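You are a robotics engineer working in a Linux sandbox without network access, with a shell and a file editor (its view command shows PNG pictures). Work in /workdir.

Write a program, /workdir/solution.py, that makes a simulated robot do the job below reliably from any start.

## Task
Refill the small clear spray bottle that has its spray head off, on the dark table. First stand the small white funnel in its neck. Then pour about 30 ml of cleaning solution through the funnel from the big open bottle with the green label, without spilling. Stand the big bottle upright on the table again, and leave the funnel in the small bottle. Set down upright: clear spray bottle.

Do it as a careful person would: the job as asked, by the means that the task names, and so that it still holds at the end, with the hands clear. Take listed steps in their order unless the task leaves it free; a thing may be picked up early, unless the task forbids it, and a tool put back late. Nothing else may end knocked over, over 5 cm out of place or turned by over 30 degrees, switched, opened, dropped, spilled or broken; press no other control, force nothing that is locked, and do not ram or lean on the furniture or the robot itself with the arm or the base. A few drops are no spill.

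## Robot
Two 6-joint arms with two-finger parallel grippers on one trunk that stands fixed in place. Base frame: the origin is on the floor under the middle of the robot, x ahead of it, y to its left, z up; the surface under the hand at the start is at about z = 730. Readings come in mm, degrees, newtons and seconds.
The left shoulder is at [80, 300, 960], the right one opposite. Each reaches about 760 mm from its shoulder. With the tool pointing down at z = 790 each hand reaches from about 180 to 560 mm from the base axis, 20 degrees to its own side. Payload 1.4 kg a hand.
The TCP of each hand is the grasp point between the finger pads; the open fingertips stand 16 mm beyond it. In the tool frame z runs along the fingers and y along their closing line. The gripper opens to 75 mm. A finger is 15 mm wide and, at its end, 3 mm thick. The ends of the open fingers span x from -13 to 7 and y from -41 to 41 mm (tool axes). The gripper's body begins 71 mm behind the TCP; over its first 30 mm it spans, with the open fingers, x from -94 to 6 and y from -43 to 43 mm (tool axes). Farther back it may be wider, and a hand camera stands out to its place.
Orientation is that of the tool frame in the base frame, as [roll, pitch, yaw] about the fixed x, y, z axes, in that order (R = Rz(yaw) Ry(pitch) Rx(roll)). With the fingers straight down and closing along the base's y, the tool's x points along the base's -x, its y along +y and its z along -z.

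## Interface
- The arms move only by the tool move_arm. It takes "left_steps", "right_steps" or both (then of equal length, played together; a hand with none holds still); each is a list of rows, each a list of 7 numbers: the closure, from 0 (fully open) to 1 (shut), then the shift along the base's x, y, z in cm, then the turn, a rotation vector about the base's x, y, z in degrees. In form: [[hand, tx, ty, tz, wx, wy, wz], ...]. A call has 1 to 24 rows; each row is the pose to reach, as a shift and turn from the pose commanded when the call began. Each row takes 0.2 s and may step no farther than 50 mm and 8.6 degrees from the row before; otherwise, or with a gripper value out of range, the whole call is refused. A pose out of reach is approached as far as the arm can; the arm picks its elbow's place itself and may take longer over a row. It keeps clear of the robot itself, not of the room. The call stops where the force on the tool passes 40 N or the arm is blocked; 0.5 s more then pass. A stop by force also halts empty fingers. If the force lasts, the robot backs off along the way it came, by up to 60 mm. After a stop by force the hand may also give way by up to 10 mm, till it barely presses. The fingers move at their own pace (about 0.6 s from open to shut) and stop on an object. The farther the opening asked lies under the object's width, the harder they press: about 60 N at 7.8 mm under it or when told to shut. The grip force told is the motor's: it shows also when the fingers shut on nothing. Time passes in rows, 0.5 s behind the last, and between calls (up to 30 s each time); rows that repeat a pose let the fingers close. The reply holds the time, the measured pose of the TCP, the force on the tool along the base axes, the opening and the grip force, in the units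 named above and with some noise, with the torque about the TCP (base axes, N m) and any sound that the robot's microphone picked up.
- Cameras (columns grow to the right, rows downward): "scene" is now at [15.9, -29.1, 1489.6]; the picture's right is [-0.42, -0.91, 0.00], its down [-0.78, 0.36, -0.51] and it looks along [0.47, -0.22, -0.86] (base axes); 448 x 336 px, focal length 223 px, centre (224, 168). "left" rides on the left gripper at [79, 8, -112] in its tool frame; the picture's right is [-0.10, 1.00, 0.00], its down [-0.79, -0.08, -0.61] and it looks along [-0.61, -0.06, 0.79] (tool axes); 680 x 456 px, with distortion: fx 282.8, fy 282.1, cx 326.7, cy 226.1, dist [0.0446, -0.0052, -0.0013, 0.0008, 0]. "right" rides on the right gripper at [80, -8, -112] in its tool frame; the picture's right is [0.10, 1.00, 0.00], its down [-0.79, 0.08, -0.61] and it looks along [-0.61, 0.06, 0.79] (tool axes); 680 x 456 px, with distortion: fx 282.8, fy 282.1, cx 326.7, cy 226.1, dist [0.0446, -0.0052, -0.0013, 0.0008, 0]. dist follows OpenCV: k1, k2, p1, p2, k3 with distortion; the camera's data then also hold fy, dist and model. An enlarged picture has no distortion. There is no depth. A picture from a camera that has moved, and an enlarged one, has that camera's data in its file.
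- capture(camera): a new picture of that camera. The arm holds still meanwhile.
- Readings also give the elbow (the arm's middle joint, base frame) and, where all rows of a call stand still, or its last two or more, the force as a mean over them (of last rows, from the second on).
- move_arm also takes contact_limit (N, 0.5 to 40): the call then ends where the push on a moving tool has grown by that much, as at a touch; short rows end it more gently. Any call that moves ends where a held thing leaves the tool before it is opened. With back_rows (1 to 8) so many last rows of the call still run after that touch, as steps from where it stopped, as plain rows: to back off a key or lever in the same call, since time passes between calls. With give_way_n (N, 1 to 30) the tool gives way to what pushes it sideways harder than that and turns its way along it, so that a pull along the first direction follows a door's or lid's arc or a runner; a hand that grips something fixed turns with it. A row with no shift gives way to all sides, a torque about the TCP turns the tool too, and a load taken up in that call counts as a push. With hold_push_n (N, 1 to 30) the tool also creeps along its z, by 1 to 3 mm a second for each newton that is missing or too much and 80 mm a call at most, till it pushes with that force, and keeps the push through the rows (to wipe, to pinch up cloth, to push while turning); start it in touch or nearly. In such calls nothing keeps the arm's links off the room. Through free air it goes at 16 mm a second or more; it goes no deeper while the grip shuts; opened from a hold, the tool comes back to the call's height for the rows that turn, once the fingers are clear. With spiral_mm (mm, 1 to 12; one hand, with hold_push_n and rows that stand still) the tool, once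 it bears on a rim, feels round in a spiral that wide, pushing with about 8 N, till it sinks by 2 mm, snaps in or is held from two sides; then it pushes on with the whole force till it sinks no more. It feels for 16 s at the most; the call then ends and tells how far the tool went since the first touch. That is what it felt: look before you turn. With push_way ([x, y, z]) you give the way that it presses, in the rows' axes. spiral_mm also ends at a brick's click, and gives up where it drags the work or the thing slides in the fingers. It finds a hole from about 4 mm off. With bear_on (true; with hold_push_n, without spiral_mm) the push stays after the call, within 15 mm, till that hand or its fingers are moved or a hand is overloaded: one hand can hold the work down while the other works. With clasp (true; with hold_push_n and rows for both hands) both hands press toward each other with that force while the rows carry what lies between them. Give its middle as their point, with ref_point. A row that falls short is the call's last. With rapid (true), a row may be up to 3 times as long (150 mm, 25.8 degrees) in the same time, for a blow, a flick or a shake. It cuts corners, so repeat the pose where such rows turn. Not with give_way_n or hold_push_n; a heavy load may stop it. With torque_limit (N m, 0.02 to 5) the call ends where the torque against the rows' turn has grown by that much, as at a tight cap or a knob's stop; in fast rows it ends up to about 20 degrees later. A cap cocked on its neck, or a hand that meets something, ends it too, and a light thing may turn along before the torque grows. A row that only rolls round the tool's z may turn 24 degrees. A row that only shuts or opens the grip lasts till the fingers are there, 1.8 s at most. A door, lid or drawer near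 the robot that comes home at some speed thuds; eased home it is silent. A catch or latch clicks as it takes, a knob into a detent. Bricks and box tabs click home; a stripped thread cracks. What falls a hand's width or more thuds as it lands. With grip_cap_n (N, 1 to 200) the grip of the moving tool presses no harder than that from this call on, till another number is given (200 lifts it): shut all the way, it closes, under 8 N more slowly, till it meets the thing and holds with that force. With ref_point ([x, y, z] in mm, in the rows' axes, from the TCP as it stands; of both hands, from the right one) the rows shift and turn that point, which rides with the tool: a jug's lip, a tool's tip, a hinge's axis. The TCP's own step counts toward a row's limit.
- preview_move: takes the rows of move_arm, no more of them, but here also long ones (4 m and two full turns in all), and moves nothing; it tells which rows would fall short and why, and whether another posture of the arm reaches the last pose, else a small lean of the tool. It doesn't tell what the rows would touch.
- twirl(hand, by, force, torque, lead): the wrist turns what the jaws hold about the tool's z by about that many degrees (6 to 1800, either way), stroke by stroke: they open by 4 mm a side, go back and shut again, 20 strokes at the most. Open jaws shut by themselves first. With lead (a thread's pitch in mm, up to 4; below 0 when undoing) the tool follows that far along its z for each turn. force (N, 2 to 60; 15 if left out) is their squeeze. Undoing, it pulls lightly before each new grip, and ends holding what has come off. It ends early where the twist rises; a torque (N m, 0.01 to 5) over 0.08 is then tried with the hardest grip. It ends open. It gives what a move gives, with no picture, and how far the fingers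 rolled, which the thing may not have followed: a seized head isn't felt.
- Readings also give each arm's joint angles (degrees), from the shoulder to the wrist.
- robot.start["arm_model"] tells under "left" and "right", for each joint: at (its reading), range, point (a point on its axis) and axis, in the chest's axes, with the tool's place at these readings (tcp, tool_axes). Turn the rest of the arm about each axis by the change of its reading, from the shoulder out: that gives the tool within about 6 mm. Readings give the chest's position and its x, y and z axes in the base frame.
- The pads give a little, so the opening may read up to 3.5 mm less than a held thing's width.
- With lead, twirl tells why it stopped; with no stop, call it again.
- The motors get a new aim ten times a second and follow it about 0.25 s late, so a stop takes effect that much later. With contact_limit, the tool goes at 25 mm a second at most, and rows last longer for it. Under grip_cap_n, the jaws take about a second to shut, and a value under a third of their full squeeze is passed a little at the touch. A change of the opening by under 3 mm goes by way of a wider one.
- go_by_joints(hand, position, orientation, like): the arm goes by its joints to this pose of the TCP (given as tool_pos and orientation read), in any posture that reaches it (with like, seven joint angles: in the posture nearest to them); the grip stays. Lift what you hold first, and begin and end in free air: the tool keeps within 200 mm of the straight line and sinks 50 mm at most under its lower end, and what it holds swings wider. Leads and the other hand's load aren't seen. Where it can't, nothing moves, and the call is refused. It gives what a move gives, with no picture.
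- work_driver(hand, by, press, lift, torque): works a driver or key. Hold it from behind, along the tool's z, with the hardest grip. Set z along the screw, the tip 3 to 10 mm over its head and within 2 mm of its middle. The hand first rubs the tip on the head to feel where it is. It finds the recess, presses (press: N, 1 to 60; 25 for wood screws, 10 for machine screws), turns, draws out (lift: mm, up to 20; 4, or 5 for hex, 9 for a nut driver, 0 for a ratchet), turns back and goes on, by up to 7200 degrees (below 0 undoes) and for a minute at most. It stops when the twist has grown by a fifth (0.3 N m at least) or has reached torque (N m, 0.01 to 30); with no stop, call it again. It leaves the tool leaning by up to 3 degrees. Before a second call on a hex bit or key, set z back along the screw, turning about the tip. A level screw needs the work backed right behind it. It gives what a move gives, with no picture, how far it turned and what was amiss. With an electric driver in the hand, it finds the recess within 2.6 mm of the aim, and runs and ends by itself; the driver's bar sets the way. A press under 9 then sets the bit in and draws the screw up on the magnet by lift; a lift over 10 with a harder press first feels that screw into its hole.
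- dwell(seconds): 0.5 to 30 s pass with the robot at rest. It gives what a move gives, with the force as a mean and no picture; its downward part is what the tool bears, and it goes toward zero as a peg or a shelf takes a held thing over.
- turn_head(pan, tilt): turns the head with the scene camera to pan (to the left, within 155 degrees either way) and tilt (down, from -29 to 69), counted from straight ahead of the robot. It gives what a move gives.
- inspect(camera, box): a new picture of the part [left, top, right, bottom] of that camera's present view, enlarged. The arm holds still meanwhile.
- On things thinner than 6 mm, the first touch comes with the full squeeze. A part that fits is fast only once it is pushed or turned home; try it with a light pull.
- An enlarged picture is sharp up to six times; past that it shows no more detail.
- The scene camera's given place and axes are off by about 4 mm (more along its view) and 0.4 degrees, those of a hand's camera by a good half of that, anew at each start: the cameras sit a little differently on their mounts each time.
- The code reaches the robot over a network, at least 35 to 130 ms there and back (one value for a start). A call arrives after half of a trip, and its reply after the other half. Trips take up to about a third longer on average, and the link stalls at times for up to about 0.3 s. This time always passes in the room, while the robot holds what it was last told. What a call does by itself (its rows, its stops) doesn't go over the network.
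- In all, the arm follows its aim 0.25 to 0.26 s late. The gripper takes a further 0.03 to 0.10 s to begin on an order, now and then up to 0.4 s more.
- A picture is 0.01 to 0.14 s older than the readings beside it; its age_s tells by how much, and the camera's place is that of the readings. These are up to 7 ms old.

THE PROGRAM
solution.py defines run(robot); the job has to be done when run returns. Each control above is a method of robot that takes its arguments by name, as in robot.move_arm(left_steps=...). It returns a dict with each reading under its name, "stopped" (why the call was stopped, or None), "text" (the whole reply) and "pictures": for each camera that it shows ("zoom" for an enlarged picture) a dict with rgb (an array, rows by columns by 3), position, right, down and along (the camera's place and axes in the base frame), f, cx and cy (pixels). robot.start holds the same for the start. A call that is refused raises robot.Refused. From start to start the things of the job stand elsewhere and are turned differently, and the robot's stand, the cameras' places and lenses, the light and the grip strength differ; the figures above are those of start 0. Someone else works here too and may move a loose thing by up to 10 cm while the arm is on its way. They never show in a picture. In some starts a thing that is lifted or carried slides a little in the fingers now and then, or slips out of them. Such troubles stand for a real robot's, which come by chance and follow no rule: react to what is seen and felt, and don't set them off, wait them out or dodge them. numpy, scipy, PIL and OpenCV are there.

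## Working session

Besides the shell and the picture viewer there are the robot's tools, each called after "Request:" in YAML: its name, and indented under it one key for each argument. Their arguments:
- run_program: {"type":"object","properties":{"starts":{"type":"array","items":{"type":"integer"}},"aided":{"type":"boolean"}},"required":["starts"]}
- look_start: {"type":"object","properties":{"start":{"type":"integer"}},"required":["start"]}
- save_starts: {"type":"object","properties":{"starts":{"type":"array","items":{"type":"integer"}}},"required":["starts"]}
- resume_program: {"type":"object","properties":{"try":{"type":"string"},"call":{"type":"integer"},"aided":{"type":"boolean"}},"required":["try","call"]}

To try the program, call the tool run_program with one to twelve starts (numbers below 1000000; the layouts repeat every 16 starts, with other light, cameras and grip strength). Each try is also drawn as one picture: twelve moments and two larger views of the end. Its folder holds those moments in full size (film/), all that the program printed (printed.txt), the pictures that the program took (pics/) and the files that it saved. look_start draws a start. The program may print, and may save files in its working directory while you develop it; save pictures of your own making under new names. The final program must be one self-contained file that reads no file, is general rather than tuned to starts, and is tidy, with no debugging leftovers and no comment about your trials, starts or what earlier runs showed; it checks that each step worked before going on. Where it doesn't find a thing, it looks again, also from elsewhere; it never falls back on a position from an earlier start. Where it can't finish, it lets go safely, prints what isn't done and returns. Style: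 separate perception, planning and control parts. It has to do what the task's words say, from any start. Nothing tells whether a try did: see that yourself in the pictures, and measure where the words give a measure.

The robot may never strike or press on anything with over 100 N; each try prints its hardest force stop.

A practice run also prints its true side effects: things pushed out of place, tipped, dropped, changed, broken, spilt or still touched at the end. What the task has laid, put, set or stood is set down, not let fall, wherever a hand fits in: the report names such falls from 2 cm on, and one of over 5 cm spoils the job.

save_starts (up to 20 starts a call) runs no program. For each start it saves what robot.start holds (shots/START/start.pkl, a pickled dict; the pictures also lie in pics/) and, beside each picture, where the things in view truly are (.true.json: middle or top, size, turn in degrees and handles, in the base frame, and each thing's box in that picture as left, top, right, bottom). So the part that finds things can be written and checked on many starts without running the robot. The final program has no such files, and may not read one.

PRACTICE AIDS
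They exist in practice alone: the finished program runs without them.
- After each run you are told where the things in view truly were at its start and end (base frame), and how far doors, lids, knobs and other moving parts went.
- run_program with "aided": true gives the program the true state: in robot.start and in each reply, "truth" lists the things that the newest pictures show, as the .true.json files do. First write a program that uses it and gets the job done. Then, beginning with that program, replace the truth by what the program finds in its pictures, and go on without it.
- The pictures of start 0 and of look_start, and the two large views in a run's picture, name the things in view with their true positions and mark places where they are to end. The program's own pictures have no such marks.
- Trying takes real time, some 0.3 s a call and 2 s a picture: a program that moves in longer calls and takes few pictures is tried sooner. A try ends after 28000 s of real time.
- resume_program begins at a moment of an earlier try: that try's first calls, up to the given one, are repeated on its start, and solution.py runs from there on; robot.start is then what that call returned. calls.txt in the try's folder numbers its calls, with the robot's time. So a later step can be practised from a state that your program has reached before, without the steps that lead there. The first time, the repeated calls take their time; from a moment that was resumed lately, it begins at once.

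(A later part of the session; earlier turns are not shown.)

```bash
cd /workdir && cat src/e_plan.py
```

```text
YAWS = np.arange(-180, 180, 15)
OTHER = {"left": "right", "right": "left"}


def park_posture(arm, pitch=60):
    """The hand high and drawn back, out of the head's view of the table."""
    pose = Pose(np.array([225.0, 295.0 if arm.side == "left" else -295.0, 1090.0]), tool_axes(0, 60))
    return arm.solve([pose.turned([0, pitch - 60, 0], pose.out([-44, 0, -165]))])[0][0]


def upright_frame(place, height=0.0):
    return Pose(place.at(height), turn(turn_between(UP, place.axis)))


def path_score(space, path, level_axis):
    """How good a path of joint angles is: roomy, short, and with a tool's level_axis well above level."""
    p, R = space.arm.chain(path)[:2]
    leeways, rises = space.arm.leeway(path), np.ones(1) if level_axis is None else (R @ level_axis)[:, 2]
    if leeways.min() < min(*leeways[[0, -1]], 12) - 2 or rises.min() < min(np.cos(np.radians(68)), rises[0] - 0.02):
        return -np.inf
    gaps, run = space.gap(path), np.r_[0, np.cumsum(np.linalg.norm(np.diff(p, axis=0), axis=1))]
    wanted = np.minimum(np.minimum(gaps[0] + 0.15 * run, gaps[-1] + 0.15 * (run[-1] - run)), ROOMY + 10)
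    return np.min(gaps - wanted) - 0.01 * run[-1] if gaps.min() > min(*gaps[[0, -1]] - 3, 10) else -np.inf


def route(space, start, goal, level_axis=None):
    """A clear path of joint angles to a goal posture, or None. Detours are tried only where the plain ways fail."""
    def by_way_of(postures, up, down):
        stations = [up[-1], *postures, down[-1]]
        return np.vstack([up, *map(joint_line, stations, stations[1:]), down[::-1]])

    arm = space.arm
    first, last = arm.poses([start, goal])
    lifts = [(straight(arm, [first, first.shifted(early * UP)], start), straight(arm, [last, last.shifted(late * UP)], goal))
             for early, late in ((0, 0), (60, 60), (0, 70), (70, 0), (130, 130))]
    lifts = [(up, down) for up, down in lifts if up is not None and down is not None]
    plain = [straight(arm, [first, last], start)] + [by_way_of(hub, *lift) for lift in lifts for hub in ([], [park_posture(arm)])]
    asides = (start + goal) / 2 + np.random.default_rng(0).uniform(-1, 1, (40, 6)) * (25, 30, 30, 35, 25, 30)
    for paths in (plain, (by_way_of([aside], *lift) for aside in asides for lift in lifts[:2])):
        scored = [(path_score(space, path, level_axis), path) for path in paths if path is not None and np.abs(path[-1] - goal).max() < 1]
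        score, path = max(scored, key=lambda pair: pair[0], default=(-np.inf, None))
        if score > -np.inf:
            return path
    return None


def way_out(space, pose):
    """A pose a little back or up from one among the things, where the hand has most room; or None."""
    ways = [UP] if space.held is not None else [-pose.R[:, 2], unit(UP - pose.R[:, 2]), UP]
    for distances in ((45, 65), (25, 35)):
        courses = [[pose.shifted(distance * way) for distance in distances] for way in ways]
        room = space.rate(courses)[0]
        if room.max() > -50:
            return courses[np.argmax(room)][-1]
    return None


def sight_gap(scene, eye, place, heights):
    """How clear the view of a thing is, in front of it and behind it, where the dark table should be."""
    targets = np.array([place.at(height) for height in heights])
    ends = eye + (targets - eye) * ((eye[2] - TABLE_Z) / np.maximum(eye[2] - targets[:, 2:], 10))
    front = gap_to_things(scene.things, np.linspace(eye, targets, 24)).min() - 20
    behind = min(gap_to_things(scene.things, np.linspace(targets, ends, 12)).min() - 20, depth_inside(scene.table, ends[:, :2]).min() - 20)
    if len(scene.litter):
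        behind = min(behind, 0.5 * (cKDTree(scene.litter).query(np.linspace(targets, ends, 12)[6:, :, :2])[0].min() - 28))
    return min(front, 0) + 0.25 * np.clip(behind, -30, 0)


def backed(pose, back, rise):
    """A tool's pose, drawn back along the fingers and raised."""
    return pose.shifted(rise * UP - back * pose.R[:, 2])


def tool_yaw(pose):
    return yaw_of(pose.R[:, 1]) - 90


@dataclass
class Grip:
    """How a hand takes a thing: its heading and pitch as if the thing stood, the height on the thing and the place on the pads."""
    yaw: float
    pitch: float
    height: float
    pad: tuple

    def pose(self, place, back=0.0, rise=0.0):
        """The tool's pose on the thing, or backed off from it."""
        frame = upright_frame(place, self.height)
        R = frame.R @ tool_axes(self.yaw, self.pitch)
        return backed(Pose(frame.p - R @ self.pad, R), back, rise)

    def held(self):
        return standing((0, 0)).into(self.pose(standing((0, 0))))


def held_axes(held):
    """The axes of a held thing in the tool's frame: ahead, along the fingers' closing line, and its own."""
    ahead = unit(np.cross([0, 1, 0], held.axis))
    return np.c_[ahead, np.cross(held.axis, ahead), held.axis]


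def carrying_pose(held, place, yaw):
    """The pose of a tool that heads along yaw and has a held thing at a place."""
    R = upright_frame(place).R @ turn(yaw * UP) @ held_axes(held).T
    return Pose(place.foot - R @ held.foot, R)


@dataclass
class Choice:
    """A rated way to do a step, with the postures of its course."""
    score: float
    how: object
    postures: np.ndarray

    @property
    def posture(self):
        return self.postures[0]


def ranked(space, options, courses, liking):
    """The options whose courses leave room enough, the best first."""
    choices = [Choice(min(gap, ROOMY) + liking(option), option, postures)
               for option, gap, postures in zip(options, *space.rate(courses)) if gap > space.least_gap]
    return sorted(choices, key=lambda choice: -choice.score)


def pair_score(first, second):
    return min(first.score, second.score) + 0.2 * (first.score + second.score)


def swing(arm, place, yaw):
    """By how much a heading differs from the way that the arm points to a place."""
    return abs((yaw - yaw_of(place.foot - arm.base) + 180) % 360 - 180)


def looking_pose(eye, target, yaw, dip, distance, over):
    """The tool's pose whose camera looks at a target along yaw and dip, with the fingers steeper by over."""
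    R = tool_axes(yaw, dip + over)
    return Pose(target - distance * tool_axes(yaw, dip)[:, 2] - R @ eye, R)


def plan_vantage(spaces, eyes, spot):
    """(side, choice) for a free hand to look down on a spot of the table, best not from the head's side; or None."""
    views = [(yaw, dip) for yaw in YAWS for dip in (55, 65, 78)]
    plans = [(side, choice) for side, space in spaces.items() if space.held is None
             for choice in ranked(space, views, [[looking_pose(eyes[side], spot, *view, 400, 27)] for view in views],
                                  lambda view: 0.1 * min(angle_between(heading(view[0]), spot * [1, 1, 0]), 70) - 0.1 * view[1])]
    return max(plans, key=lambda plan: plan[1].score, default=None)


# ---- The funnel ----

FUNNEL_APPROACH = ((80.0, 40.0), (30.0, 27.0), (10.0, 13.0), (0.0, 0.0))  # back along the fingers, and up
SEATING_PITCHES = (70, 62, 80, 55, 48, 40)  # with steeper ones the funnel would hide the neck from the hand's camera


def funnel_grips(funnel, pitches):
    """Grips on two opposite points of the rim."""
    if funnel.upright:
        return [Grip(yaw, pitch, 57.0 if pitch < 90 else 61.0, (-4, 0, 0)) for pitch in pitches for yaw in YAWS]
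    return [Grip(yaw_of(funnel.axis) + roll, pitch, 57.0, (-4, 0, 5))
            for pitch in pitches for roll in np.array([-20, -10, 0, 10, 20]) + (0 if pitch < 90 else 180)]


def plan_funnel_pick(space, eye, pitches):
    scene, funnel = space.scene.without(FUNNEL), space.scene.place_of(FUNNEL)
    grips = funnel_grips(funnel, pitches)
    courses = [[grip.pose(funnel, *step) for step in FUNNEL_APPROACH] for grip in grips]
    return ranked(replace(space, scene=scene), grips, courses, lambda grip: (
        sight_gap(scene, grip.pose(funnel).out(eye), funnel, (10, 57))
        - 0.25 * abs(grip.pitch - 68) - 0.04 * swing(space.arm, funnel, tool_yaw(grip.pose(funnel)))))


def plan_funnel_seating(space, eye, held):
    """Headings from which a held funnel goes into the neck while the hand's camera sees its spout.

    Each course begins so far back that the camera sees the spray bottle down to its foot.
    """
    forward, _, upward = held_axes(held)[2]
    if forward < 0.05 or upward > -0.4:
        return []
    scene, small = space.scene.without(FUNNEL, SMALL), space.scene.place_of(SMALL)
    stations = ((SMALL.height + 33, max(SMALL.radius + (eye[0] - 6 - 190 * forward) / upward, 0)), (SMALL.height + 33, 0), (SEAT, 0))
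    courses = {yaw: [carrying_pose(held, Place(small.at(height) - back * heading(yaw), small.axis), yaw)
                     for height, back in stations] for yaw in YAWS}
    return ranked(replace(space, scene=scene), YAWS, list(courses.values()), lambda yaw: (
        min(sight_gap(scene, pose.out(eye), small, (10, 50, 94)) for pose in courses[yaw][:2]) - 0.04 * swing(space.arm, small, yaw)))


def plan_seating(spaces, eyes):
    """(side, pick, seating) to bring the funnel straight to the spray bottle, or None."""
    plans = [(side, pick, seating) for side, space in spaces.items() for pitch in SEATING_PITCHES
             for pick in plan_funnel_pick(space, eyes[side], [pitch])[:1]
             for seating in plan_funnel_seating(space, eyes[side], pick.how.held())[:1]]
    return max(plans, key=lambda plan: pair_score(*plan[1:]), default=None)


def moved(place, shift, yaw):
    """A thing's place after a turn about the upright line through its middle, and a shift."""
    axis = turn(yaw * UP) @ place.axis
    return Place(place.at(30) + shift - 30 * axis, axis)


def plan_funnel_shift(spaces, eyes):
    """(side, pick, move) to put a funnel that is hard to get at in a better place first, or None.

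    A move's way is a shift and a turn; its posture is that above the new place.
    """
    picks = [(side, pick) for side, space in spaces.items()
             for pick in plan_funnel_pick(space, eyes[side], range(-30, 210, 10))[:2]]
    for side, pick in sorted(picks, key=lambda pair: -pair[1].score):
        scene, funnel = spaces[side].scene.without(FUNNEL), spaces[side].scene.place_of(FUNNEL)
        held, middle = pick.how.held(), funnel.at(30) * [1, 1, 0]
        spots = [np.array([x, y, 0.0]) for x in range(270, 500, 55) for y in range(-275, 300, 55)]
        spots = [spot for spot in spots if depth_inside(scene.table, spot[:2]) > 90 and is_free(scene, spot, 75)]
        spots = sorted(spots, key=lambda spot: np.linalg.norm(spot - middle) + np.linalg.norm(spot[:2] - scene.place_of(SMALL).foot[:2]) / 3)
        moves = [(spot - middle, yaw) for spot in spots[:24] for yaw in ([0] if funnel.upright else YAWS[::2])]
        turned = {move[1]: pick.how.pose(funnel).turned(move[1] * UP, middle) for move in moves}
        courses = [[turned[yaw].shifted(shift + rise * UP) for rise in (60, 5)] for shift, yaw in moves]
        space = replace(spaces[side], scene=scene, held=thing_balls(FUNNEL, held))
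        plans = []
        for move in ranked(space, moves, courses, lambda move: -0.03 * np.linalg.norm(move[0]) - 0.02 * abs(move[1]))[:60]:
            then = scene.including(FUNNEL, moved(funnel, *move.how))
            seating = plan_seating({name: replace(other, scene=then) for name, other in spaces.items()}, eyes)
            plans += [(move.score + pair_score(*seating[1:]), move)] if seating else []
            if len(plans) > 3:
                break
        if plans:
            return side, pick, max(plans, key=lambda plan: plan[0])[1]
    return None


def is_free(scene, spot, radius):
    """Whether the table is bare within a radius of a spot."""
    point = np.array([[spot[0], spot[1], TABLE_Z]])
    return gap_to_things(scene.things, point)[0] > radius and np.all(np.linalg.norm(scene.litter - spot[:2], axis=1) > radius - 15)


# ---- The big bottle ----

BIG_HOLDS = ((25, 78), (33, 74), (18, 88), (25, 100), (33, 100), (25, 110), (17, 108), (10, 110))  # the hand's pitch, and its height
BIG_APPROACH = ((60.0, 55.0), (55.0, 20.0), (22.0, 8.0), (0.0, 0.0))
BIG_LIFT = ((0.0, 25.0), (15.0, 70.0), (55.0, 120.0))
LIP_RADIUS = 10.4


def big_scout(grip, place):
    """A pose above the bottle's height from which the hand's camera sees all of it."""
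    return Pose(place.at(175) - 150 * heading(grip.yaw), tool_axes(grip.yaw, 46))


def plan_big_pick(space):
    scene, big = space.scene.without(BIG), space.scene.place_of(BIG)
    grips = [Grip(yaw, pitch, height, (-3, 0, 0)) for pitch, height in BIG_HOLDS for yaw in np.arange(-180, 180, 5)]
    grips = [grip for grip in grips if swing(space.arm, big, grip.yaw) < 90]
    courses = [[big_scout(grip, big)] + [grip.pose(big, *step) for step in BIG_APPROACH + BIG_LIFT] for grip in grips]
    return ranked(replace(space, scene=scene), grips, courses, lambda grip: (
        -0.3 * abs(grip.pitch - 27) - 0.3 * max(grip.height - 80, 0) - 0.05 * swing(space.arm, big, grip.yaw)))


def plan_standing(space, held, place, yaw):
    """Moves (shift, turn) from the bottle's old place and the hand's old heading with which it can be stood down.

    The bottle may have turned in the fingers, so the old place may be out of reach.
    """
    inset = min(depth_inside(space.scene.table, place.foot[:2]) - 1, 60)
    shifts = [np.zeros(3)] + [distance * heading(way) for distance in (12, 25, 40, 70, 110, 160) for way in YAWS[::2]]
    moves = [(shift, by) for shift in shifts for by in (0, -12, 12, -24, 24)
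             if depth_inside(space.scene.table, (place.foot + shift)[:2]) > inset]
    poses = [carrying_pose(held, Place(place.foot + shift, UP), yaw + by) for shift, by in moves]
    courses = [[backed(pose, *step) for step in BIG_LIFT[::-1]] + [pose] for pose in poses]
    return ranked(replace(space, hand=hand_balls(FULL_OPENING)), moves, courses,
                  lambda move: -0.8 * np.linalg.norm(move[0]) - 0.5 * abs(move[1]))


@dataclass
class Pour:
    """The way that the bottle tips, and by how much that differs from the heading of the hand on it."""
    yaw: float
    skew: float

    TILTS = (55, 65, 74, 80, 88)
    HEIGHTS = (80, 54, 38, 31, 26)  # of the lip over the funnel's rim
    SHORT = (20, 13, 9, 7, 6)  # of the lip before the funnel's middle

    def pose(self, held, rim, tilt, shift=(0, 0, 0)):
        """The tool's pose for a tilt; rim is the funnel's upright frame, shift is (onward, left, up)."""
        in_tool = held_axes(held) @ turn(self.skew * UP)
        way = rim.R @ turn(self.yaw * UP)
        R = way @ turn([0, tilt, 0]) @ in_tool.T
        lip = np.array([-np.interp(tilt, self.TILTS, self.SHORT), 0, np.interp(tilt, self.TILTS, self.HEIGHTS)])
        return Pose(rim.p + way @ (lip + shift) - R @ (held.at(BIG.height) + LIP_RADIUS * in_tool[:, 0]), R)

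    def peek(self, held, rim):
        """A pose near the pour from which the hand's camera sees past the bottle to the funnel."""
        return self.pose(held, rim, 60, (32, 1.3 * self.skew - 112 * np.sign(self.skew), 20))

    def entry(self, held, rim):
        """The poses from the peek on to a tilt at which nothing runs out yet."""
        return [self.pose(held, rim, 64, (0, 0, 25)), self.pose(held, rim, 70)]

    def course(self, held, rim):
        return [self.peek(held, rim)] + self.entry(held, rim) + [self.pose(held, rim, tilt) for tilt in (78, 87)]


def plan_pours(space, eye, held):
    ready = space.scene.place_of(READY)
    rim = upright_frame(ready, READY.height)
    pours = [Pour(yaw, skew) for skew in (-45, -37, -28, -15, 15, 28, 37, 45) for yaw in YAWS]
    return ranked(space, pours, [pour.course(held, rim) for pour in pours], lambda pour: (
        0.5 * sight_gap(space.scene.without(READY), pour.peek(held, rim).out(eye), ready, (10, 60)) - 0.1 * abs(abs(pour.skew) - 30)))


def plan_lookout(space, eye, load):
    """Poses from which the free hand's camera sees the liquid rise; load holds the big bottle's balls."""
    scene, ready = space.scene, space.scene.place_of(READY)
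    middle = ready.at(40)
    views = [(yaw, dip, distance, over) for yaw in YAWS for dip in (20, 28, 36) for distance in (270, 340, 420, 520) for over in (20, 32)]
    eyes = np.array([middle - distance * tool_axes(yaw, dip)[:, 2] for yaw, dip, distance, _ in views])
    lines = np.linspace(eyes[:, None], [ready.at(height) for height in (5, 40, 75)], 24)
    free = gap_to_balls(np.vstack([load, space.other_arm]), lines).min((0, 2)) - 22
    near = np.linalg.norm(eyes - space.arm.base, axis=1) < 720
    options = [(looking_pose(eye, middle, yaw, dip, distance, over), 0.5 * min(gap, 12) - 0.02 * distance - 0.4 * dip - 0.1 * over)
               for (yaw, dip, distance, over), gap, in_reach in zip(views, free, near) if in_reach and gap > 0]
    space = replace(space, hand=space.hand + [0, 0, 0, 10])
    choices = ranked(space, options, [[option[0]] for option in options],
                     lambda option: option[1] + 15 + sight_gap(scene.without(READY), option[0].out(eye), ready, (10, 50)))
    return [choice for choice in choices if space.gap(choice.posture[None])[0] > 18]


def carrying(space, held):
    return replace(space, scene=space.scene.without(BIG), hand=hand_balls(2 * BIG.radius), held=thing_balls(BIG, held), target=READY)


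def plan_filling(spaces, eyes):
    """(side, pick, pour, the other hand's lookout) with a clear way between them, or None."""
    plans = []
    for side, space in spaces.items():
        picks = {(pick.how.pitch, pick.how.height): pick for pick in plan_big_pick(space)[::-1]}
        for pick in picks.values():
            held = pick.how.held()
            plans += [(side, pick, pour) for pour in plan_pours(carrying(space, held), eyes[side], held)[:4]]
    for side, pick, pour in sorted(plans, key=lambda plan: -pair_score(*plan[1:]))[:10]:
        space, held, watcher = spaces[side], pick.how.held(), spaces[OTHER[side]]
        load = np.vstack([thing_balls(BIG, held.out_of(pose)) for pose in space.arm.poses(pour.postures[2:])])
        taking, pouring = (space.arm.body(choice.postures, space.hand) for choice in (pick, pour))
        lookouts = plan_lookout(replace(watcher, other_arm=np.vstack([pouring, load])), eyes[OTHER[side]], load)
        lookouts = [lookout for lookout in lookouts if replace(watcher, other_arm=taking).gap(lookout.postures)[0] > 18]
        for lookout in lookouts[:9:2]:
            watched = replace(space, other_arm=watcher.arm.body(lookout.posture, watcher.hand))
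            if route(watched, park_posture(space.arm), pick.posture) is not None and route(
                    replace(carrying(watched, held), target=None), pick.postures[-1], pour.posture, held.axis) is not None:
                return side, pick, pour, lookout
    return None
```

```bash
cd /workdir && cat src/f_ctl.py
```

```text
# ======================================================================================
# Control
# ======================================================================================

class Trouble(Exception):
    """A step didn't work out."""
    attempts = 1  # how many of the job's attempts it uses up


class Impasse(Trouble):
    """No way on can be seen, and trying again is unlikely to find one."""
    attempts = 4


# How far each joint's command has to lead before friction lets the joint move,
# and how far the joint gives to a torque (degrees to the newton metre).
FRICTION_LEAD = np.array([0.19, 0.48, 0.38, 0.30, 0.24, 0.21])
COMPLIANCE = np.array([0.8, 0.8, 0.8, 7.3, 7.3, 7.3])
SWINGS = (-50, -30, -14, 14, 30, 50)  # by which a held thing may have turned between the pads


class Camera:
    """Takes enlarged pictures of a place; frame() tells where the camera is."""

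    def __init__(self, rig, name):
        picture = rig.robot.start["pictures"][name]
        self.rig, self.name, self.lens = rig, name, View(picture)
        self.bend = picture.get("dist", [0.0])[0]

    def frame(self):
        return self.lens.frame

    def pixels(self, points):
        local = self.frame().into(points)
        flat = local[:, :2] / np.maximum(local[:, 2:], 1.0)
        return self.lens.centre + self.lens.f * flat * (1 + self.bend * np.minimum(np.sum(flat ** 2, 1, keepdims=True), 3))

    def picture(self, box):
        box = [int(round(edge)) for edge in box]
        return self.placed(View(self.rig.robot.inspect(camera=self.name, box=box)["pictures"]["zoom"]))

    def zoom(self, points=None, margin=0.0):
        """A picture of some points and a margin round them, or of the whole view."""
        size = np.array(self.lens.size, float)
        middle, half = size / 2, size / 2
        if points is not None:
            pixels = self.pixels(points)
            low, high = np.clip(pixels.min(0), 0, size), np.clip(pixels.max(0), 0, size)
            margin *= self.lens.f / max(self.frame().into(points.mean(0))[2], 60)
            half = size * np.clip(((high - low + 2 * margin) / size).max(), 1 / 6, 1) / 2
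            middle = np.clip((low + high) / 2, half, size - half)
        return self.rig.masked(self.picture((*(middle - half), *(middle + half))), self.name)

    def panorama(self, points, overview):
        """One large picture of some points, joined from pictures enlarged four times."""
        size = np.array(self.lens.size)
        tile, pixels = size // 4, np.clip(self.pixels(points), 0, size)
        counts = np.clip(np.ceil(np.ptp(pixels, axis=0) / tile), 1, 4).astype(int)
        corner = np.clip((pixels.min(0) + pixels.max(0) - counts * tile) // 2, 0, size - counts * tile)
        corners = [[corner + tile * (column, row) for column in range(counts[0])] for row in range(counts[1])]
        tiles = [[self.picture((*low, *(low + tile))) for low in row] for row in corners]
        return self.rig.masked(joined(tiles, overview), self.name)

    def sight(self, shape, guess, reach, others=()):
        """Where a thing is that should be within reach of a guess; others are (shape, place) of what may hide it."""
        for _ in range(2):
            view = self.zoom(shape.surface(guess), 0.8 * reach + 3)
            hide_nearer(view, others, guess)
            sighting = locate(view, shape, guess, reach)
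            faint = shape is BIG and reach <= 10 and sighting.seen > 0.25 and sighting.match > 0.38  # its top is clear
            if sighting.good or faint:
                return sighting.place
            reach += 20
        raise Trouble(f"the {shape.name} isn't where it was")

    def placed(self, view):
        self.lens.frame = view.frame
        return view


class HandCamera(Camera):
    def __init__(self, rig, hand):
        super().__init__(rig, hand.side)
        self.hand, self.calibrated = hand, False
        self.mount = Pose(hand.pose.into(self.lens.frame.p), hand.pose.R.T @ self.lens.frame.R)

    def frame(self):
        return Pose(self.hand.pose.out(self.mount.p), self.hand.pose.R @ self.mount.R)

    def placed(self, view):
        view.frame = self.frame()
        return view

    def calibrate(self):
        """Corrects the camera's place on the hand by where it sees the fingertips."""
        tips = Fingertips(self.hand.pose, self.hand.opening)
        view = self.zoom(tips.points, 12)
        view.hidden[:] = 0
        sighting = fit(view, tips, search(view, tips, tips.place, 7)[0], tips.place, 2.0, 0.001, loose=1.5)
        if sighting.match > 0.6:
            self.mount = self.mount.shifted((tips.place.foot - sighting.place.foot) @ self.hand.pose.R)
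            self.calibrated = True


@dataclass
class Load:
    """A held thing: its place in the tool's frame and its weight in N.

    It goes back to its origin by the poses of way_back, the last first, and by the posture above.
    """
    shape: Shape
    held: Place
    origin: Place
    above: np.ndarray
    way_back: tuple = ()
    weight: float = 0.0
    uses: int = 0  # how often a step has been begun with this grip


class Hand:
    """One arm and its gripper. Commands lead each joint by its friction and by its sag under a load."""

    def __init__(self, rig, side):
        self.rig, self.side = rig, side
        self.arm = Arm(rig.robot.start, side)
        self.read(rig.robot.start)
        self.aim, self.command = self.pose, self.joints
        self.leads = np.array([-FRICTION_LEAD, FRICTION_LEAD])
        self.closure = 0.0
        self.load = None
        self.camera = HandCamera(rig, self)

    def read(self, reply):
        self.pose = Pose(np.array(reply[f"{self.side}_tool_pos"], float),
                         Rotation.from_euler("xyz", reply[f"{self.side}_orientation"], degrees=True).as_matrix())
        rounded = np.array(reply[f"{self.side}_joint angles"], float)[JOINTS]
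        self.joints = self.arm.solve([self.pose], rounded)[0][0]
        self.opening = float(reply[f"{self.side}_opening"])
        self.grip_force = float(reply[f"{self.side}_grip_force"])
        self.force = np.array(reply[f"{self.side}_wrist_force"], float)

    def send(self, poses, closures=None, **options):
        """Plays one row for each pose. Where the robot won't go on, the hand goes back a little the way it came."""
        if not poses[0].near(self.aim, 45, 8):
            self.send([self.aim.toward(poses[0], part) for part in np.linspace(0, 1, 13)[1:]])
        way = [self.aim, *poses]
        reply = self.rows(poses, closures or [self.closure] * len(poses), **options)
        if reply["stopped"]:
            raise Trouble(f"the {self.side} arm was stopped ({reply['stopped']})")
        if "out of reach" in reply["text"]:
            self.rows([next((pose for pose in way if pose.near(self.pose, 40, 7)), self.pose)], [self.closure])
            self.command = self.joints
            raise Trouble(f"the {self.side} arm can't go on")

    def rows(self, poses, closures, **options):
        rows = [[float(value) for value in (closure, *(pose.p - self.aim.p) / 10, *turn_vector(pose.R @ self.aim.R.T))]
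                for pose, closure in zip(poses, closures)]
        reply = self.rig.take(self.rig.robot.move_arm(**{f"{self.side}_steps": rows}, **options))
        self.aim, self.closure = poses[-1], closures[-1]
        if reply["stopped"] or "out of reach" in reply["text"]:
            self.aim, self.command = self.pose, self.joints
        return reply

    def sag(self, path):
        """How far the held thing's weight bends each joint in some postures."""
        if self.load is None:
            return np.zeros_like(path)
        p, R, pivots, axes = self.arm.chain(path)
        lever = (p + R @ self.load.held.at(0.35 * self.load.shape.height))[:, None] - pivots
        return COMPLIANCE * np.sum(np.cross(lever / 1000, -self.load.weight * UP) * axes, -1)

    def play(self, path, learn=True):
        """One call through a few postures. With learn, the leads are corrected by how it ended."""
        start, anchor, way, commands = self.joints, self.joints, np.zeros(6), [self.command]
        for joints, sag in zip(path, self.sag(path)):
            moving = np.abs(joints - anchor) > 0.06
            way, anchor = np.where(moving, np.sign(joints - anchor), way), np.where(moving, joints, anchor)
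            led = np.clip(anchor + np.where(way > 0, self.leads[1], self.leads[0]) - sag, *(self.arm.limits + [0.3, -0.3]).T)
            commands.append(np.where(way != 0, led, commands[-1]))
        self.send(self.arm.poses(commands[1:]))
        self.command, lag = commands[-1], anchor - self.joints
        if np.abs(lag).max() > 5:
            raise Trouble(f"the {self.side} arm lags behind")
        if learn:
            concerned = np.array([way < 0, way > 0]) | (np.abs(anchor - start) > 3)
            self.leads += np.where(concerned & (np.abs(lag) > 0.08), np.clip(0.6 * lag, -1.0, 1.0), 0)

    def follow(self, path, speed=150.0, learn=True):
        """Goes along a path of joint angles, easing in and out; speed is the hand's, in mm/s."""
        path = np.vstack([self.joints, path])
        p, R = self.arm.chain(path)[:2]
        steps = np.maximum(np.linalg.norm(np.diff(p, axis=0), axis=1),
                           6 * np.linalg.norm(turn_vector(R[1:] @ R[:-1].transpose(0, 2, 1)), axis=1))
        bends = np.abs(np.diff(path, axis=0)).max(1) * np.interp(self.arm.slack(path[1:]), (10, 40), (8, 2.5))
        run = np.r_[0, np.cumsum(np.maximum(steps, bends) + 1e-6)]
        rows = run[-1] / (0.2 * min(speed, 170))
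        calls = int(rows / 18) + 1
        count = min(int(np.ceil(1.2 * rows / calls)) + 1, 24)
        pace = np.minimum(np.minimum(np.arange(count) + 1, count - np.arange(count) - 0.5), 3.0)
        for call in range(calls):
            marks = (call + np.cumsum(pace) / pace.sum()) * run[-1] / calls
            self.play(np.array([np.interp(marks, run, column) for column in path.T]).T, learn)

    def go(self, pose, speed=60.0, learn=True):
        """Goes straight to a pose, or nearly to one that is just out of reach."""
        path = straight(self.arm, [self.pose, self.arm.within_reach(pose, self.joints)], self.joints)
        if path is None:
            raise Trouble(f"the {self.side} arm can't reach {np.round(pose.p)}")
        self.follow(path[1:], speed, learn)

    def creep(self, shift):
        """Goes on by a few millimetres. A joint that keeps its way keeps its lead, so the hand doesn't jerk."""
        step = self.arm.solve([self.pose.shifted(shift)], self.joints)[0][0] - self.joints
        onward = step * (self.command - self.joints - self.leads.mean(0)) > 0
        turned_back = self.joints + step + 0.8 * np.where(step > 0, self.leads[1], self.leads[0])
        command = np.where(onward, self.command + step, np.where(np.abs(step) > 0.04, turned_back, self.command))
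        self.send(self.arm.poses(np.linspace(self.command, command, 4)[1:]))
        self.command = command

    def set_opening(self, opening, rows=2, force=None):
        closures = np.linspace(self.closure, np.clip(1 - opening / FULL_OPENING, 0, 1), rows + 1)[1:]
        options = {} if force is None else {"grip_cap_n": force}
        self.send([self.aim] * rows, list(closures), **options)

    def load_place(self):
        return self.load.held.out_of(self.pose)

    def holds(self):
        return self.load is not None and self.opening > 2 * self.load.shape.radius - 8

    def check_load(self, view=None, strict=True):
        """Looks how the held thing lies in the fingers now. Returns its place. Unless strict, it need only be felt."""
        shape, guess = self.load.shape, self.load_place()
        view = view or self.camera.zoom(shape.surface(guess), 10)
        sightings = [fit(view, shape, guess, guess, 4, 6, loose) for loose in (2.5, 8.0)]
        if max(sighting.match for sighting in sightings) < 0.65:
            swung = [self.load.held.out_of(self.pose.turned(angle * self.pose.R[:, 1], self.pose.p)) for angle in SWINGS]
            sightings += [fit(view, shape, place, place, 6, 8, 8.0) for place in swung]
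        sighting = max(sightings, key=lambda fitted: fitted.match * min(fitted.seen / sightings[0].seen if sightings[0].seen else 1, 1))
        if not self.holds() or (strict and not sighting.good):
            raise Trouble(f"the {shape.name} isn't in the fingers as it should be")
        if sighting.good:
            self.load.held = sighting.place.into(self.pose)
        return self.load_place()

    def notice_slide(self):
        """Whether the held thing's top has clearly moved in the fingers. Only then is its new place taken."""
        held, top = self.load.held, self.load.shape.height
        self.check_load(strict=False)
        if np.linalg.norm(self.load.held.at(top) - held.at(top)) < 4.0:
            self.load.held = held
        return self.load.held is not held

    def drift(self, pose, vertical):
        """How far things will seem to shift on the way to a pose, as the hand leans by as much as the vertical seems to."""
        way = pose.p - self.pose.p
        return turn(turn_between(vertical, UP)) @ way - way

    def pose_for(self, place):
        """The tool's pose that brings the held thing to a place."""
        now = self.load_place()
        return self.pose.turned(turn_between(now.axis, place.axis), now.foot).shifted(place.foot - now.foot)


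class Rig:
    """The robot: two hands and the head's camera."""

    def __init__(self, robot):
        self.robot, self.time = robot, 0.0
        self.hands = {side: Hand(self, side) for side in ("left", "right")}
        self.head = Camera(self, "scene")

    def take(self, reply):
        for hand in self.hands.values():
            hand.read(reply)
        self.time = float(reply["t"])
        return reply

    def wait(self, seconds):
        self.take(self.robot.dwell(seconds=seconds))

    def other(self, hand):
        return self.hands[OTHER[hand.side]]

    def turn_head(self, pan, tilt):
        self.take(self.robot.turn_head(pan=float(pan), tilt=float(tilt)))
        return self.head.zoom()

    def masked(self, view, camera):
        """Marks what the robot itself hides in a view."""
        view.hide(np.array([[x, y, z] for x, y, z in np.stack(np.meshgrid(*np.transpose(BEAM)), -1).reshape(-1, 3)]))
        for hand in self.hands.values():
            margin = 1.5 if camera == hand.side else 6.0
            for hull in finger_hulls(hand.opening):
                view.hide(hand.pose.out(hull), margin)
            if camera != hand.side:
                centres, radii = hand.arm.balls(hand.joints, hand_balls(hand.opening))
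                view.hide_balls(centres[0][radii > 11.9], radii[radii > 11.9] + margin)
        return view
```

```bash
cd /workdir && sed -n 1,235p src/g_job.py
```

```text
# ======================================================================================
# The job
# ======================================================================================

WANTED_ML, ENOUGH_ML = 30.0, 26.0
FLOW = 3.6  # ml a second; a thinner stream may run down the bottle's outside
AFTERFLOW = 1.7  # seconds of flow that follow the last look, on average
FUNNEL_FORCE, BIG_FORCE = 12.0, 50.0
BIG_WEIGHT = 2.4
SPOUT_AIMS = (-0.7, -0.7, -2.0, 0.6, -3.0)  # ahead of the neck's middle; a hand that meets the rim yields forward
ATTEMPTS = 14


def millilitres(level):
    """What the spray bottle holds at a level."""
    return max(1.02 * (level - 3.5), 0.0)


def trend(marks):
    """The rate and the latest value of a line through some (time, value) marks."""
    times, values = np.transpose(marks)
    return np.polyfit(times - times[-1], values, 1) if len(marks) > 1 else (0.0, values[0])


class Job:
    def __init__(self, robot):
        self.robot, self.rig = robot, Rig(robot)
        self.hands = self.rig.hands
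        self.table = self.room = self.scene = None
        self.shunned = ()
        self.least_gap = 6.0
        self.doubt = 38.0  # how far the head and a hand may disagree on a place
        self.poured = 0.0

    # ---- Looking round and getting about ----

    def raise_hands(self):
        for hand in self.hands.values():
            if hand.pose.p[2] < TABLE_Z + 220:
                hand.go(hand.pose.shifted(50 * UP), 150, learn=False)
            hand.follow(joint_line(hand.joints, park_posture(hand.arm))[1:], learn=False)

    def survey(self):
        """Finds the things of the job, and looks again from elsewhere as long as one is missing."""
        held = {hand.load.shape for hand in self.hands.values() if hand.load}
        shapes = (SMALL, BIG) if held else (FUNNEL, SMALL, READY, BIG)
        for count, (view, doubt) in enumerate(chain(self.head_views(), self.hand_views())):
            seen = read_scene(view, self.table, shapes, doubt)
            self.scene = self.scene.completed(seen) if count else seen
            if self.scene.missing() <= held:
                return
        raise Impasse("the funnel or a bottle can't be seen")

    def head_views(self):
        corners = np.array([[x, y, z] for x in (150, 850) for y in (-450, 450) for z in (TABLE_Z, TABLE_Z + 160)])
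        for pan, tilt in ((0, 69), (-30, 60), (30, 60)):
            overview = self.rig.turn_head(pan, tilt)
            if self.table is None:
                self.table = table_outline(overview)
                self.room = room_border(self.table, np.vstack([self.body(hand) for hand in self.hands.values()]))
            yield self.rig.head.panorama(corners, overview), 1.0

    def hand_views(self):
        for spot in (np.array([x, y, TABLE_Z]) for x in (300, 550) for y in (0, -260, 260)):
            plan = self.plan(plan_vantage, spot) if depth_inside(self.table, spot[:2]) > -80 else None
            if plan:
                hand = self.hands[plan[0]]
                self.travel(hand, plan[1].posture)
                view = hand.camera.zoom(np.vstack([circle(spot + height * UP, UP, 190, 8) for height in (0, 130)]))
                self.travel(hand, park_posture(hand.arm))
                yield view, 4.0

    def holder(self):
        return next((hand for hand in self.hands.values() if hand.load), None)

    def body(self, hand):
        return hand.arm.body(hand.joints, hand_balls(hand.opening))

    def space(self, hand):
        space = Space(hand.arm, self.scene, self.room, self.body(self.rig.other(hand)), hand_balls(hand.opening),
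                      shunned=self.shunned, least_gap=self.least_gap)
        if hand.load is None:
            return space
        return replace(space, scene=self.scene.without(hand.load.shape), held=thing_balls(hand.load.shape, hand.load.held))

    def plan(self, planner, *details):
        return planner({side: self.space(hand) for side, hand in self.hands.items()},
                       {side: hand.camera.mount.p for side, hand in self.hands.items()}, *details)

    def travel(self, hand, posture):
        level_axis = hand.load.held.axis if hand.load and hand.load.shape is BIG else None
        path = route(self.space(hand), hand.joints, posture, level_axis)
        if path is None:
            raise Trouble(f"the {hand.side} arm has no clear way")
        hand.follow(path[1:], 150 if level_axis is None else 100, learn=False)

    def parked(self, hand):
        return np.abs(hand.joints - park_posture(hand.arm)).max() < 4

    def calibrate(self, hand):
        for pitch in (33, 20):
            if not hand.camera.calibrated:
                self.travel(hand, park_posture(hand.arm, pitch))
                hand.camera.calibrate()

    def sight(self, hand, shape, guess, reach):
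        """Looks at a thing with a hand's camera. One that has been moved calls for a new plan."""
        known = self.scene.place_of(shape)
        as_seen = Pose(guess.foot, turn(turn_between(known.axis, guess.axis)))
        others = [(other, Place(place.foot - known.foot, place.axis).out_of(as_seen)) for other, place in self.scene.without(shape).things]
        place = hand.camera.sight(shape, guess, reach, others)
        if np.linalg.norm(place.foot[:2] - known.foot[:2]) > self.doubt:
            self.doubt += 8
            raise Trouble(f"the {shape.name} seems to have been moved")
        return place

    # ---- Taking and letting go ----

    def approach(self, hand, shape, pick, steps, within):
        """Brings the open fingers round a thing, going on to the next step only when in line with it."""
        self.calibrate(hand)
        self.travel(hand, pick.posture)
        place, stage = self.sight(hand, shape, self.scene.place_of(shape), 40), 0
        for count in range(len(steps) + 6):
            hand.go(pick.how.pose(place, *steps[stage]), 70, learn=count > 0)
            place = self.sight(hand, shape, place, 10)
            miss = np.abs(hand.pose.into(pick.how.pose(place, *steps[stage]).p))
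            if stage + 1 == len(steps) and np.all(miss < np.array(within) * max(1 + 0.3 * (count - len(steps)), 1)):
                return place
            if stage + 1 < len(steps) and miss[1] < (9 if stage == 0 else 3.5) and miss.max() < 20:
                stage += 1
        raise Trouble(f"the fingers can't be brought round the {shape.name}")

    def grasp(self, hand, shape, place, force, above):
        hand.set_opening(2 * shape.radius + 5, 2, force)
        hand.set_opening(2 * shape.radius - 14, 6)
        hand.load = Load(shape, place.into(hand.pose), place, above)
        hand.check_load(strict=shape is FUNNEL)

    def release(self, hand):
        width, hand.load = 2 * hand.load.shape.radius, None
        hand.set_opening(min(width + 16, FULL_OPENING), 5)

    def draw_back(self, hand):
        space = self.space(hand)
        if hand.pose.p[2] < TABLE_Z + 190 and space.gap(hand.joints[None])[0] < 40:
            hand.go(way_out(space, hand.pose) or hand.pose, 50, learn=False)

    def put_back(self, hand):
        load = hand.load
        while load.way_back:
            hand.go(load.way_back[-1], 60, learn=False)
            load.way_back = load.way_back[:-1]
        if np.linalg.norm(hand.load_place().foot - load.origin.foot) > 45:
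            if load.shape is BIG:
                hand.check_load(strict=False)
                yaw = tool_yaw(hand.arm.poses([load.above])[0])
                for move in plan_standing(self.space(hand), load.held, self.scene.place_of(BIG), yaw)[:1]:
                    self.move_origin(load, move)
            self.travel(hand, load.above)
        self.set_down(hand)

    def move_origin(self, load, move):
        load.origin, load.above = moved(load.origin, *move.how), move.posture
        self.scene = self.scene.including(load.shape, moved(self.scene.place_of(load.shape), *move.how))

    def set_down(self, hand):
        """Sets the held thing down on its origin and lets go."""
        load = hand.load
        for gap in (40, 10, -1):
            if gap < 0 or hand.check_load(strict=False).foot[2] > load.origin.foot[2] + gap:
                hand.go(hand.pose_for(Place(load.origin.foot + gap * UP, load.origin.axis)), 60 if gap > 0 else 20)
        load.weight = 0.0
        hand.go(hand.pose.shifted(-2 * UP), 20, learn=False)
        self.release(hand)

    def clear(self, hand):
        """Stands the big bottle back if this hand holds it, and takes the hand out of the head's view."""
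        if hand.load and not hand.holds():
            print(f"The {hand.load.shape.name} has slipped out of the fingers.")
            hand.load = None
        if hand.load and hand.load.shape is BIG:
            self.put_back(hand)
        if hand.load is None and hand.opening < FULL_OPENING - 3:
            hand.set_opening(FULL_OPENING)
        if not self.parked(hand):
            self.draw_back(hand)
            self.travel(hand, park_posture(hand.arm))

    def clear_hands(self):
        first, second = sorted(self.hands.values(), key=lambda hand: (hand.load is None, hand.pose.p[2]))
        with suppress(Trouble):  # the second hand may be in its way
            self.clear(first)
        self.clear(second)
        self.clear(first)

    # ---- The funnel ----

    def seat_funnel(self):
        hand = self.holder()
        if hand is None:
            plan = self.plan(plan_seating)
            if plan is None:
                return self.shift_funnel()
            hand = self.take_funnel(*plan[:2])
        seatings = plan_funnel_seating(self.space(hand), hand.camera.mount.p, hand.load.held)
        hand.load.uses += 1
        if not seatings or hand.load.uses > 3:
            self.put_back(hand)
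            raise Trouble("this grip can't bring the funnel to the spray bottle")
        self.insert_funnel(hand, self.face_neck(hand, seatings))
        self.scene = self.scene.without(FUNNEL, SMALL).including(READY, self.scene.place_of(SMALL))
        self.release(hand)

    def shift_funnel(self):
        plan = self.plan(plan_funnel_shift)
        if plan is None:
            raise Impasse("no hand can bring the funnel to the spray bottle")
        hand = self.take_funnel(*plan[:2])
        self.move_origin(hand.load, plan[2])
        self.put_back(hand)

    def take_funnel(self, side, pick):
        hand = self.hands[side]
        funnel = self.approach(hand, FUNNEL, pick, FUNNEL_APPROACH[1:], (2.5, 1.0, 2.5))
        self.grasp(hand, FUNNEL, funnel, FUNNEL_FORCE, pick.posture)
        hand.go(hand.pose.shifted(20 * UP), 40, learn=False)
        hand.go(pick.how.pose(funnel, 50, 35), 90, learn=False)
        return hand

    def funnel_and_bottle(self, hand, small, reach, lean, strict=False):
        """The place of the held funnel and a sighting of the spray bottle below it, from one picture."""
        view = hand.camera.zoom(np.vstack([FUNNEL.surface(hand.load_place()), SMALL.surface(small)]), 0.8 * reach + 3)
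```

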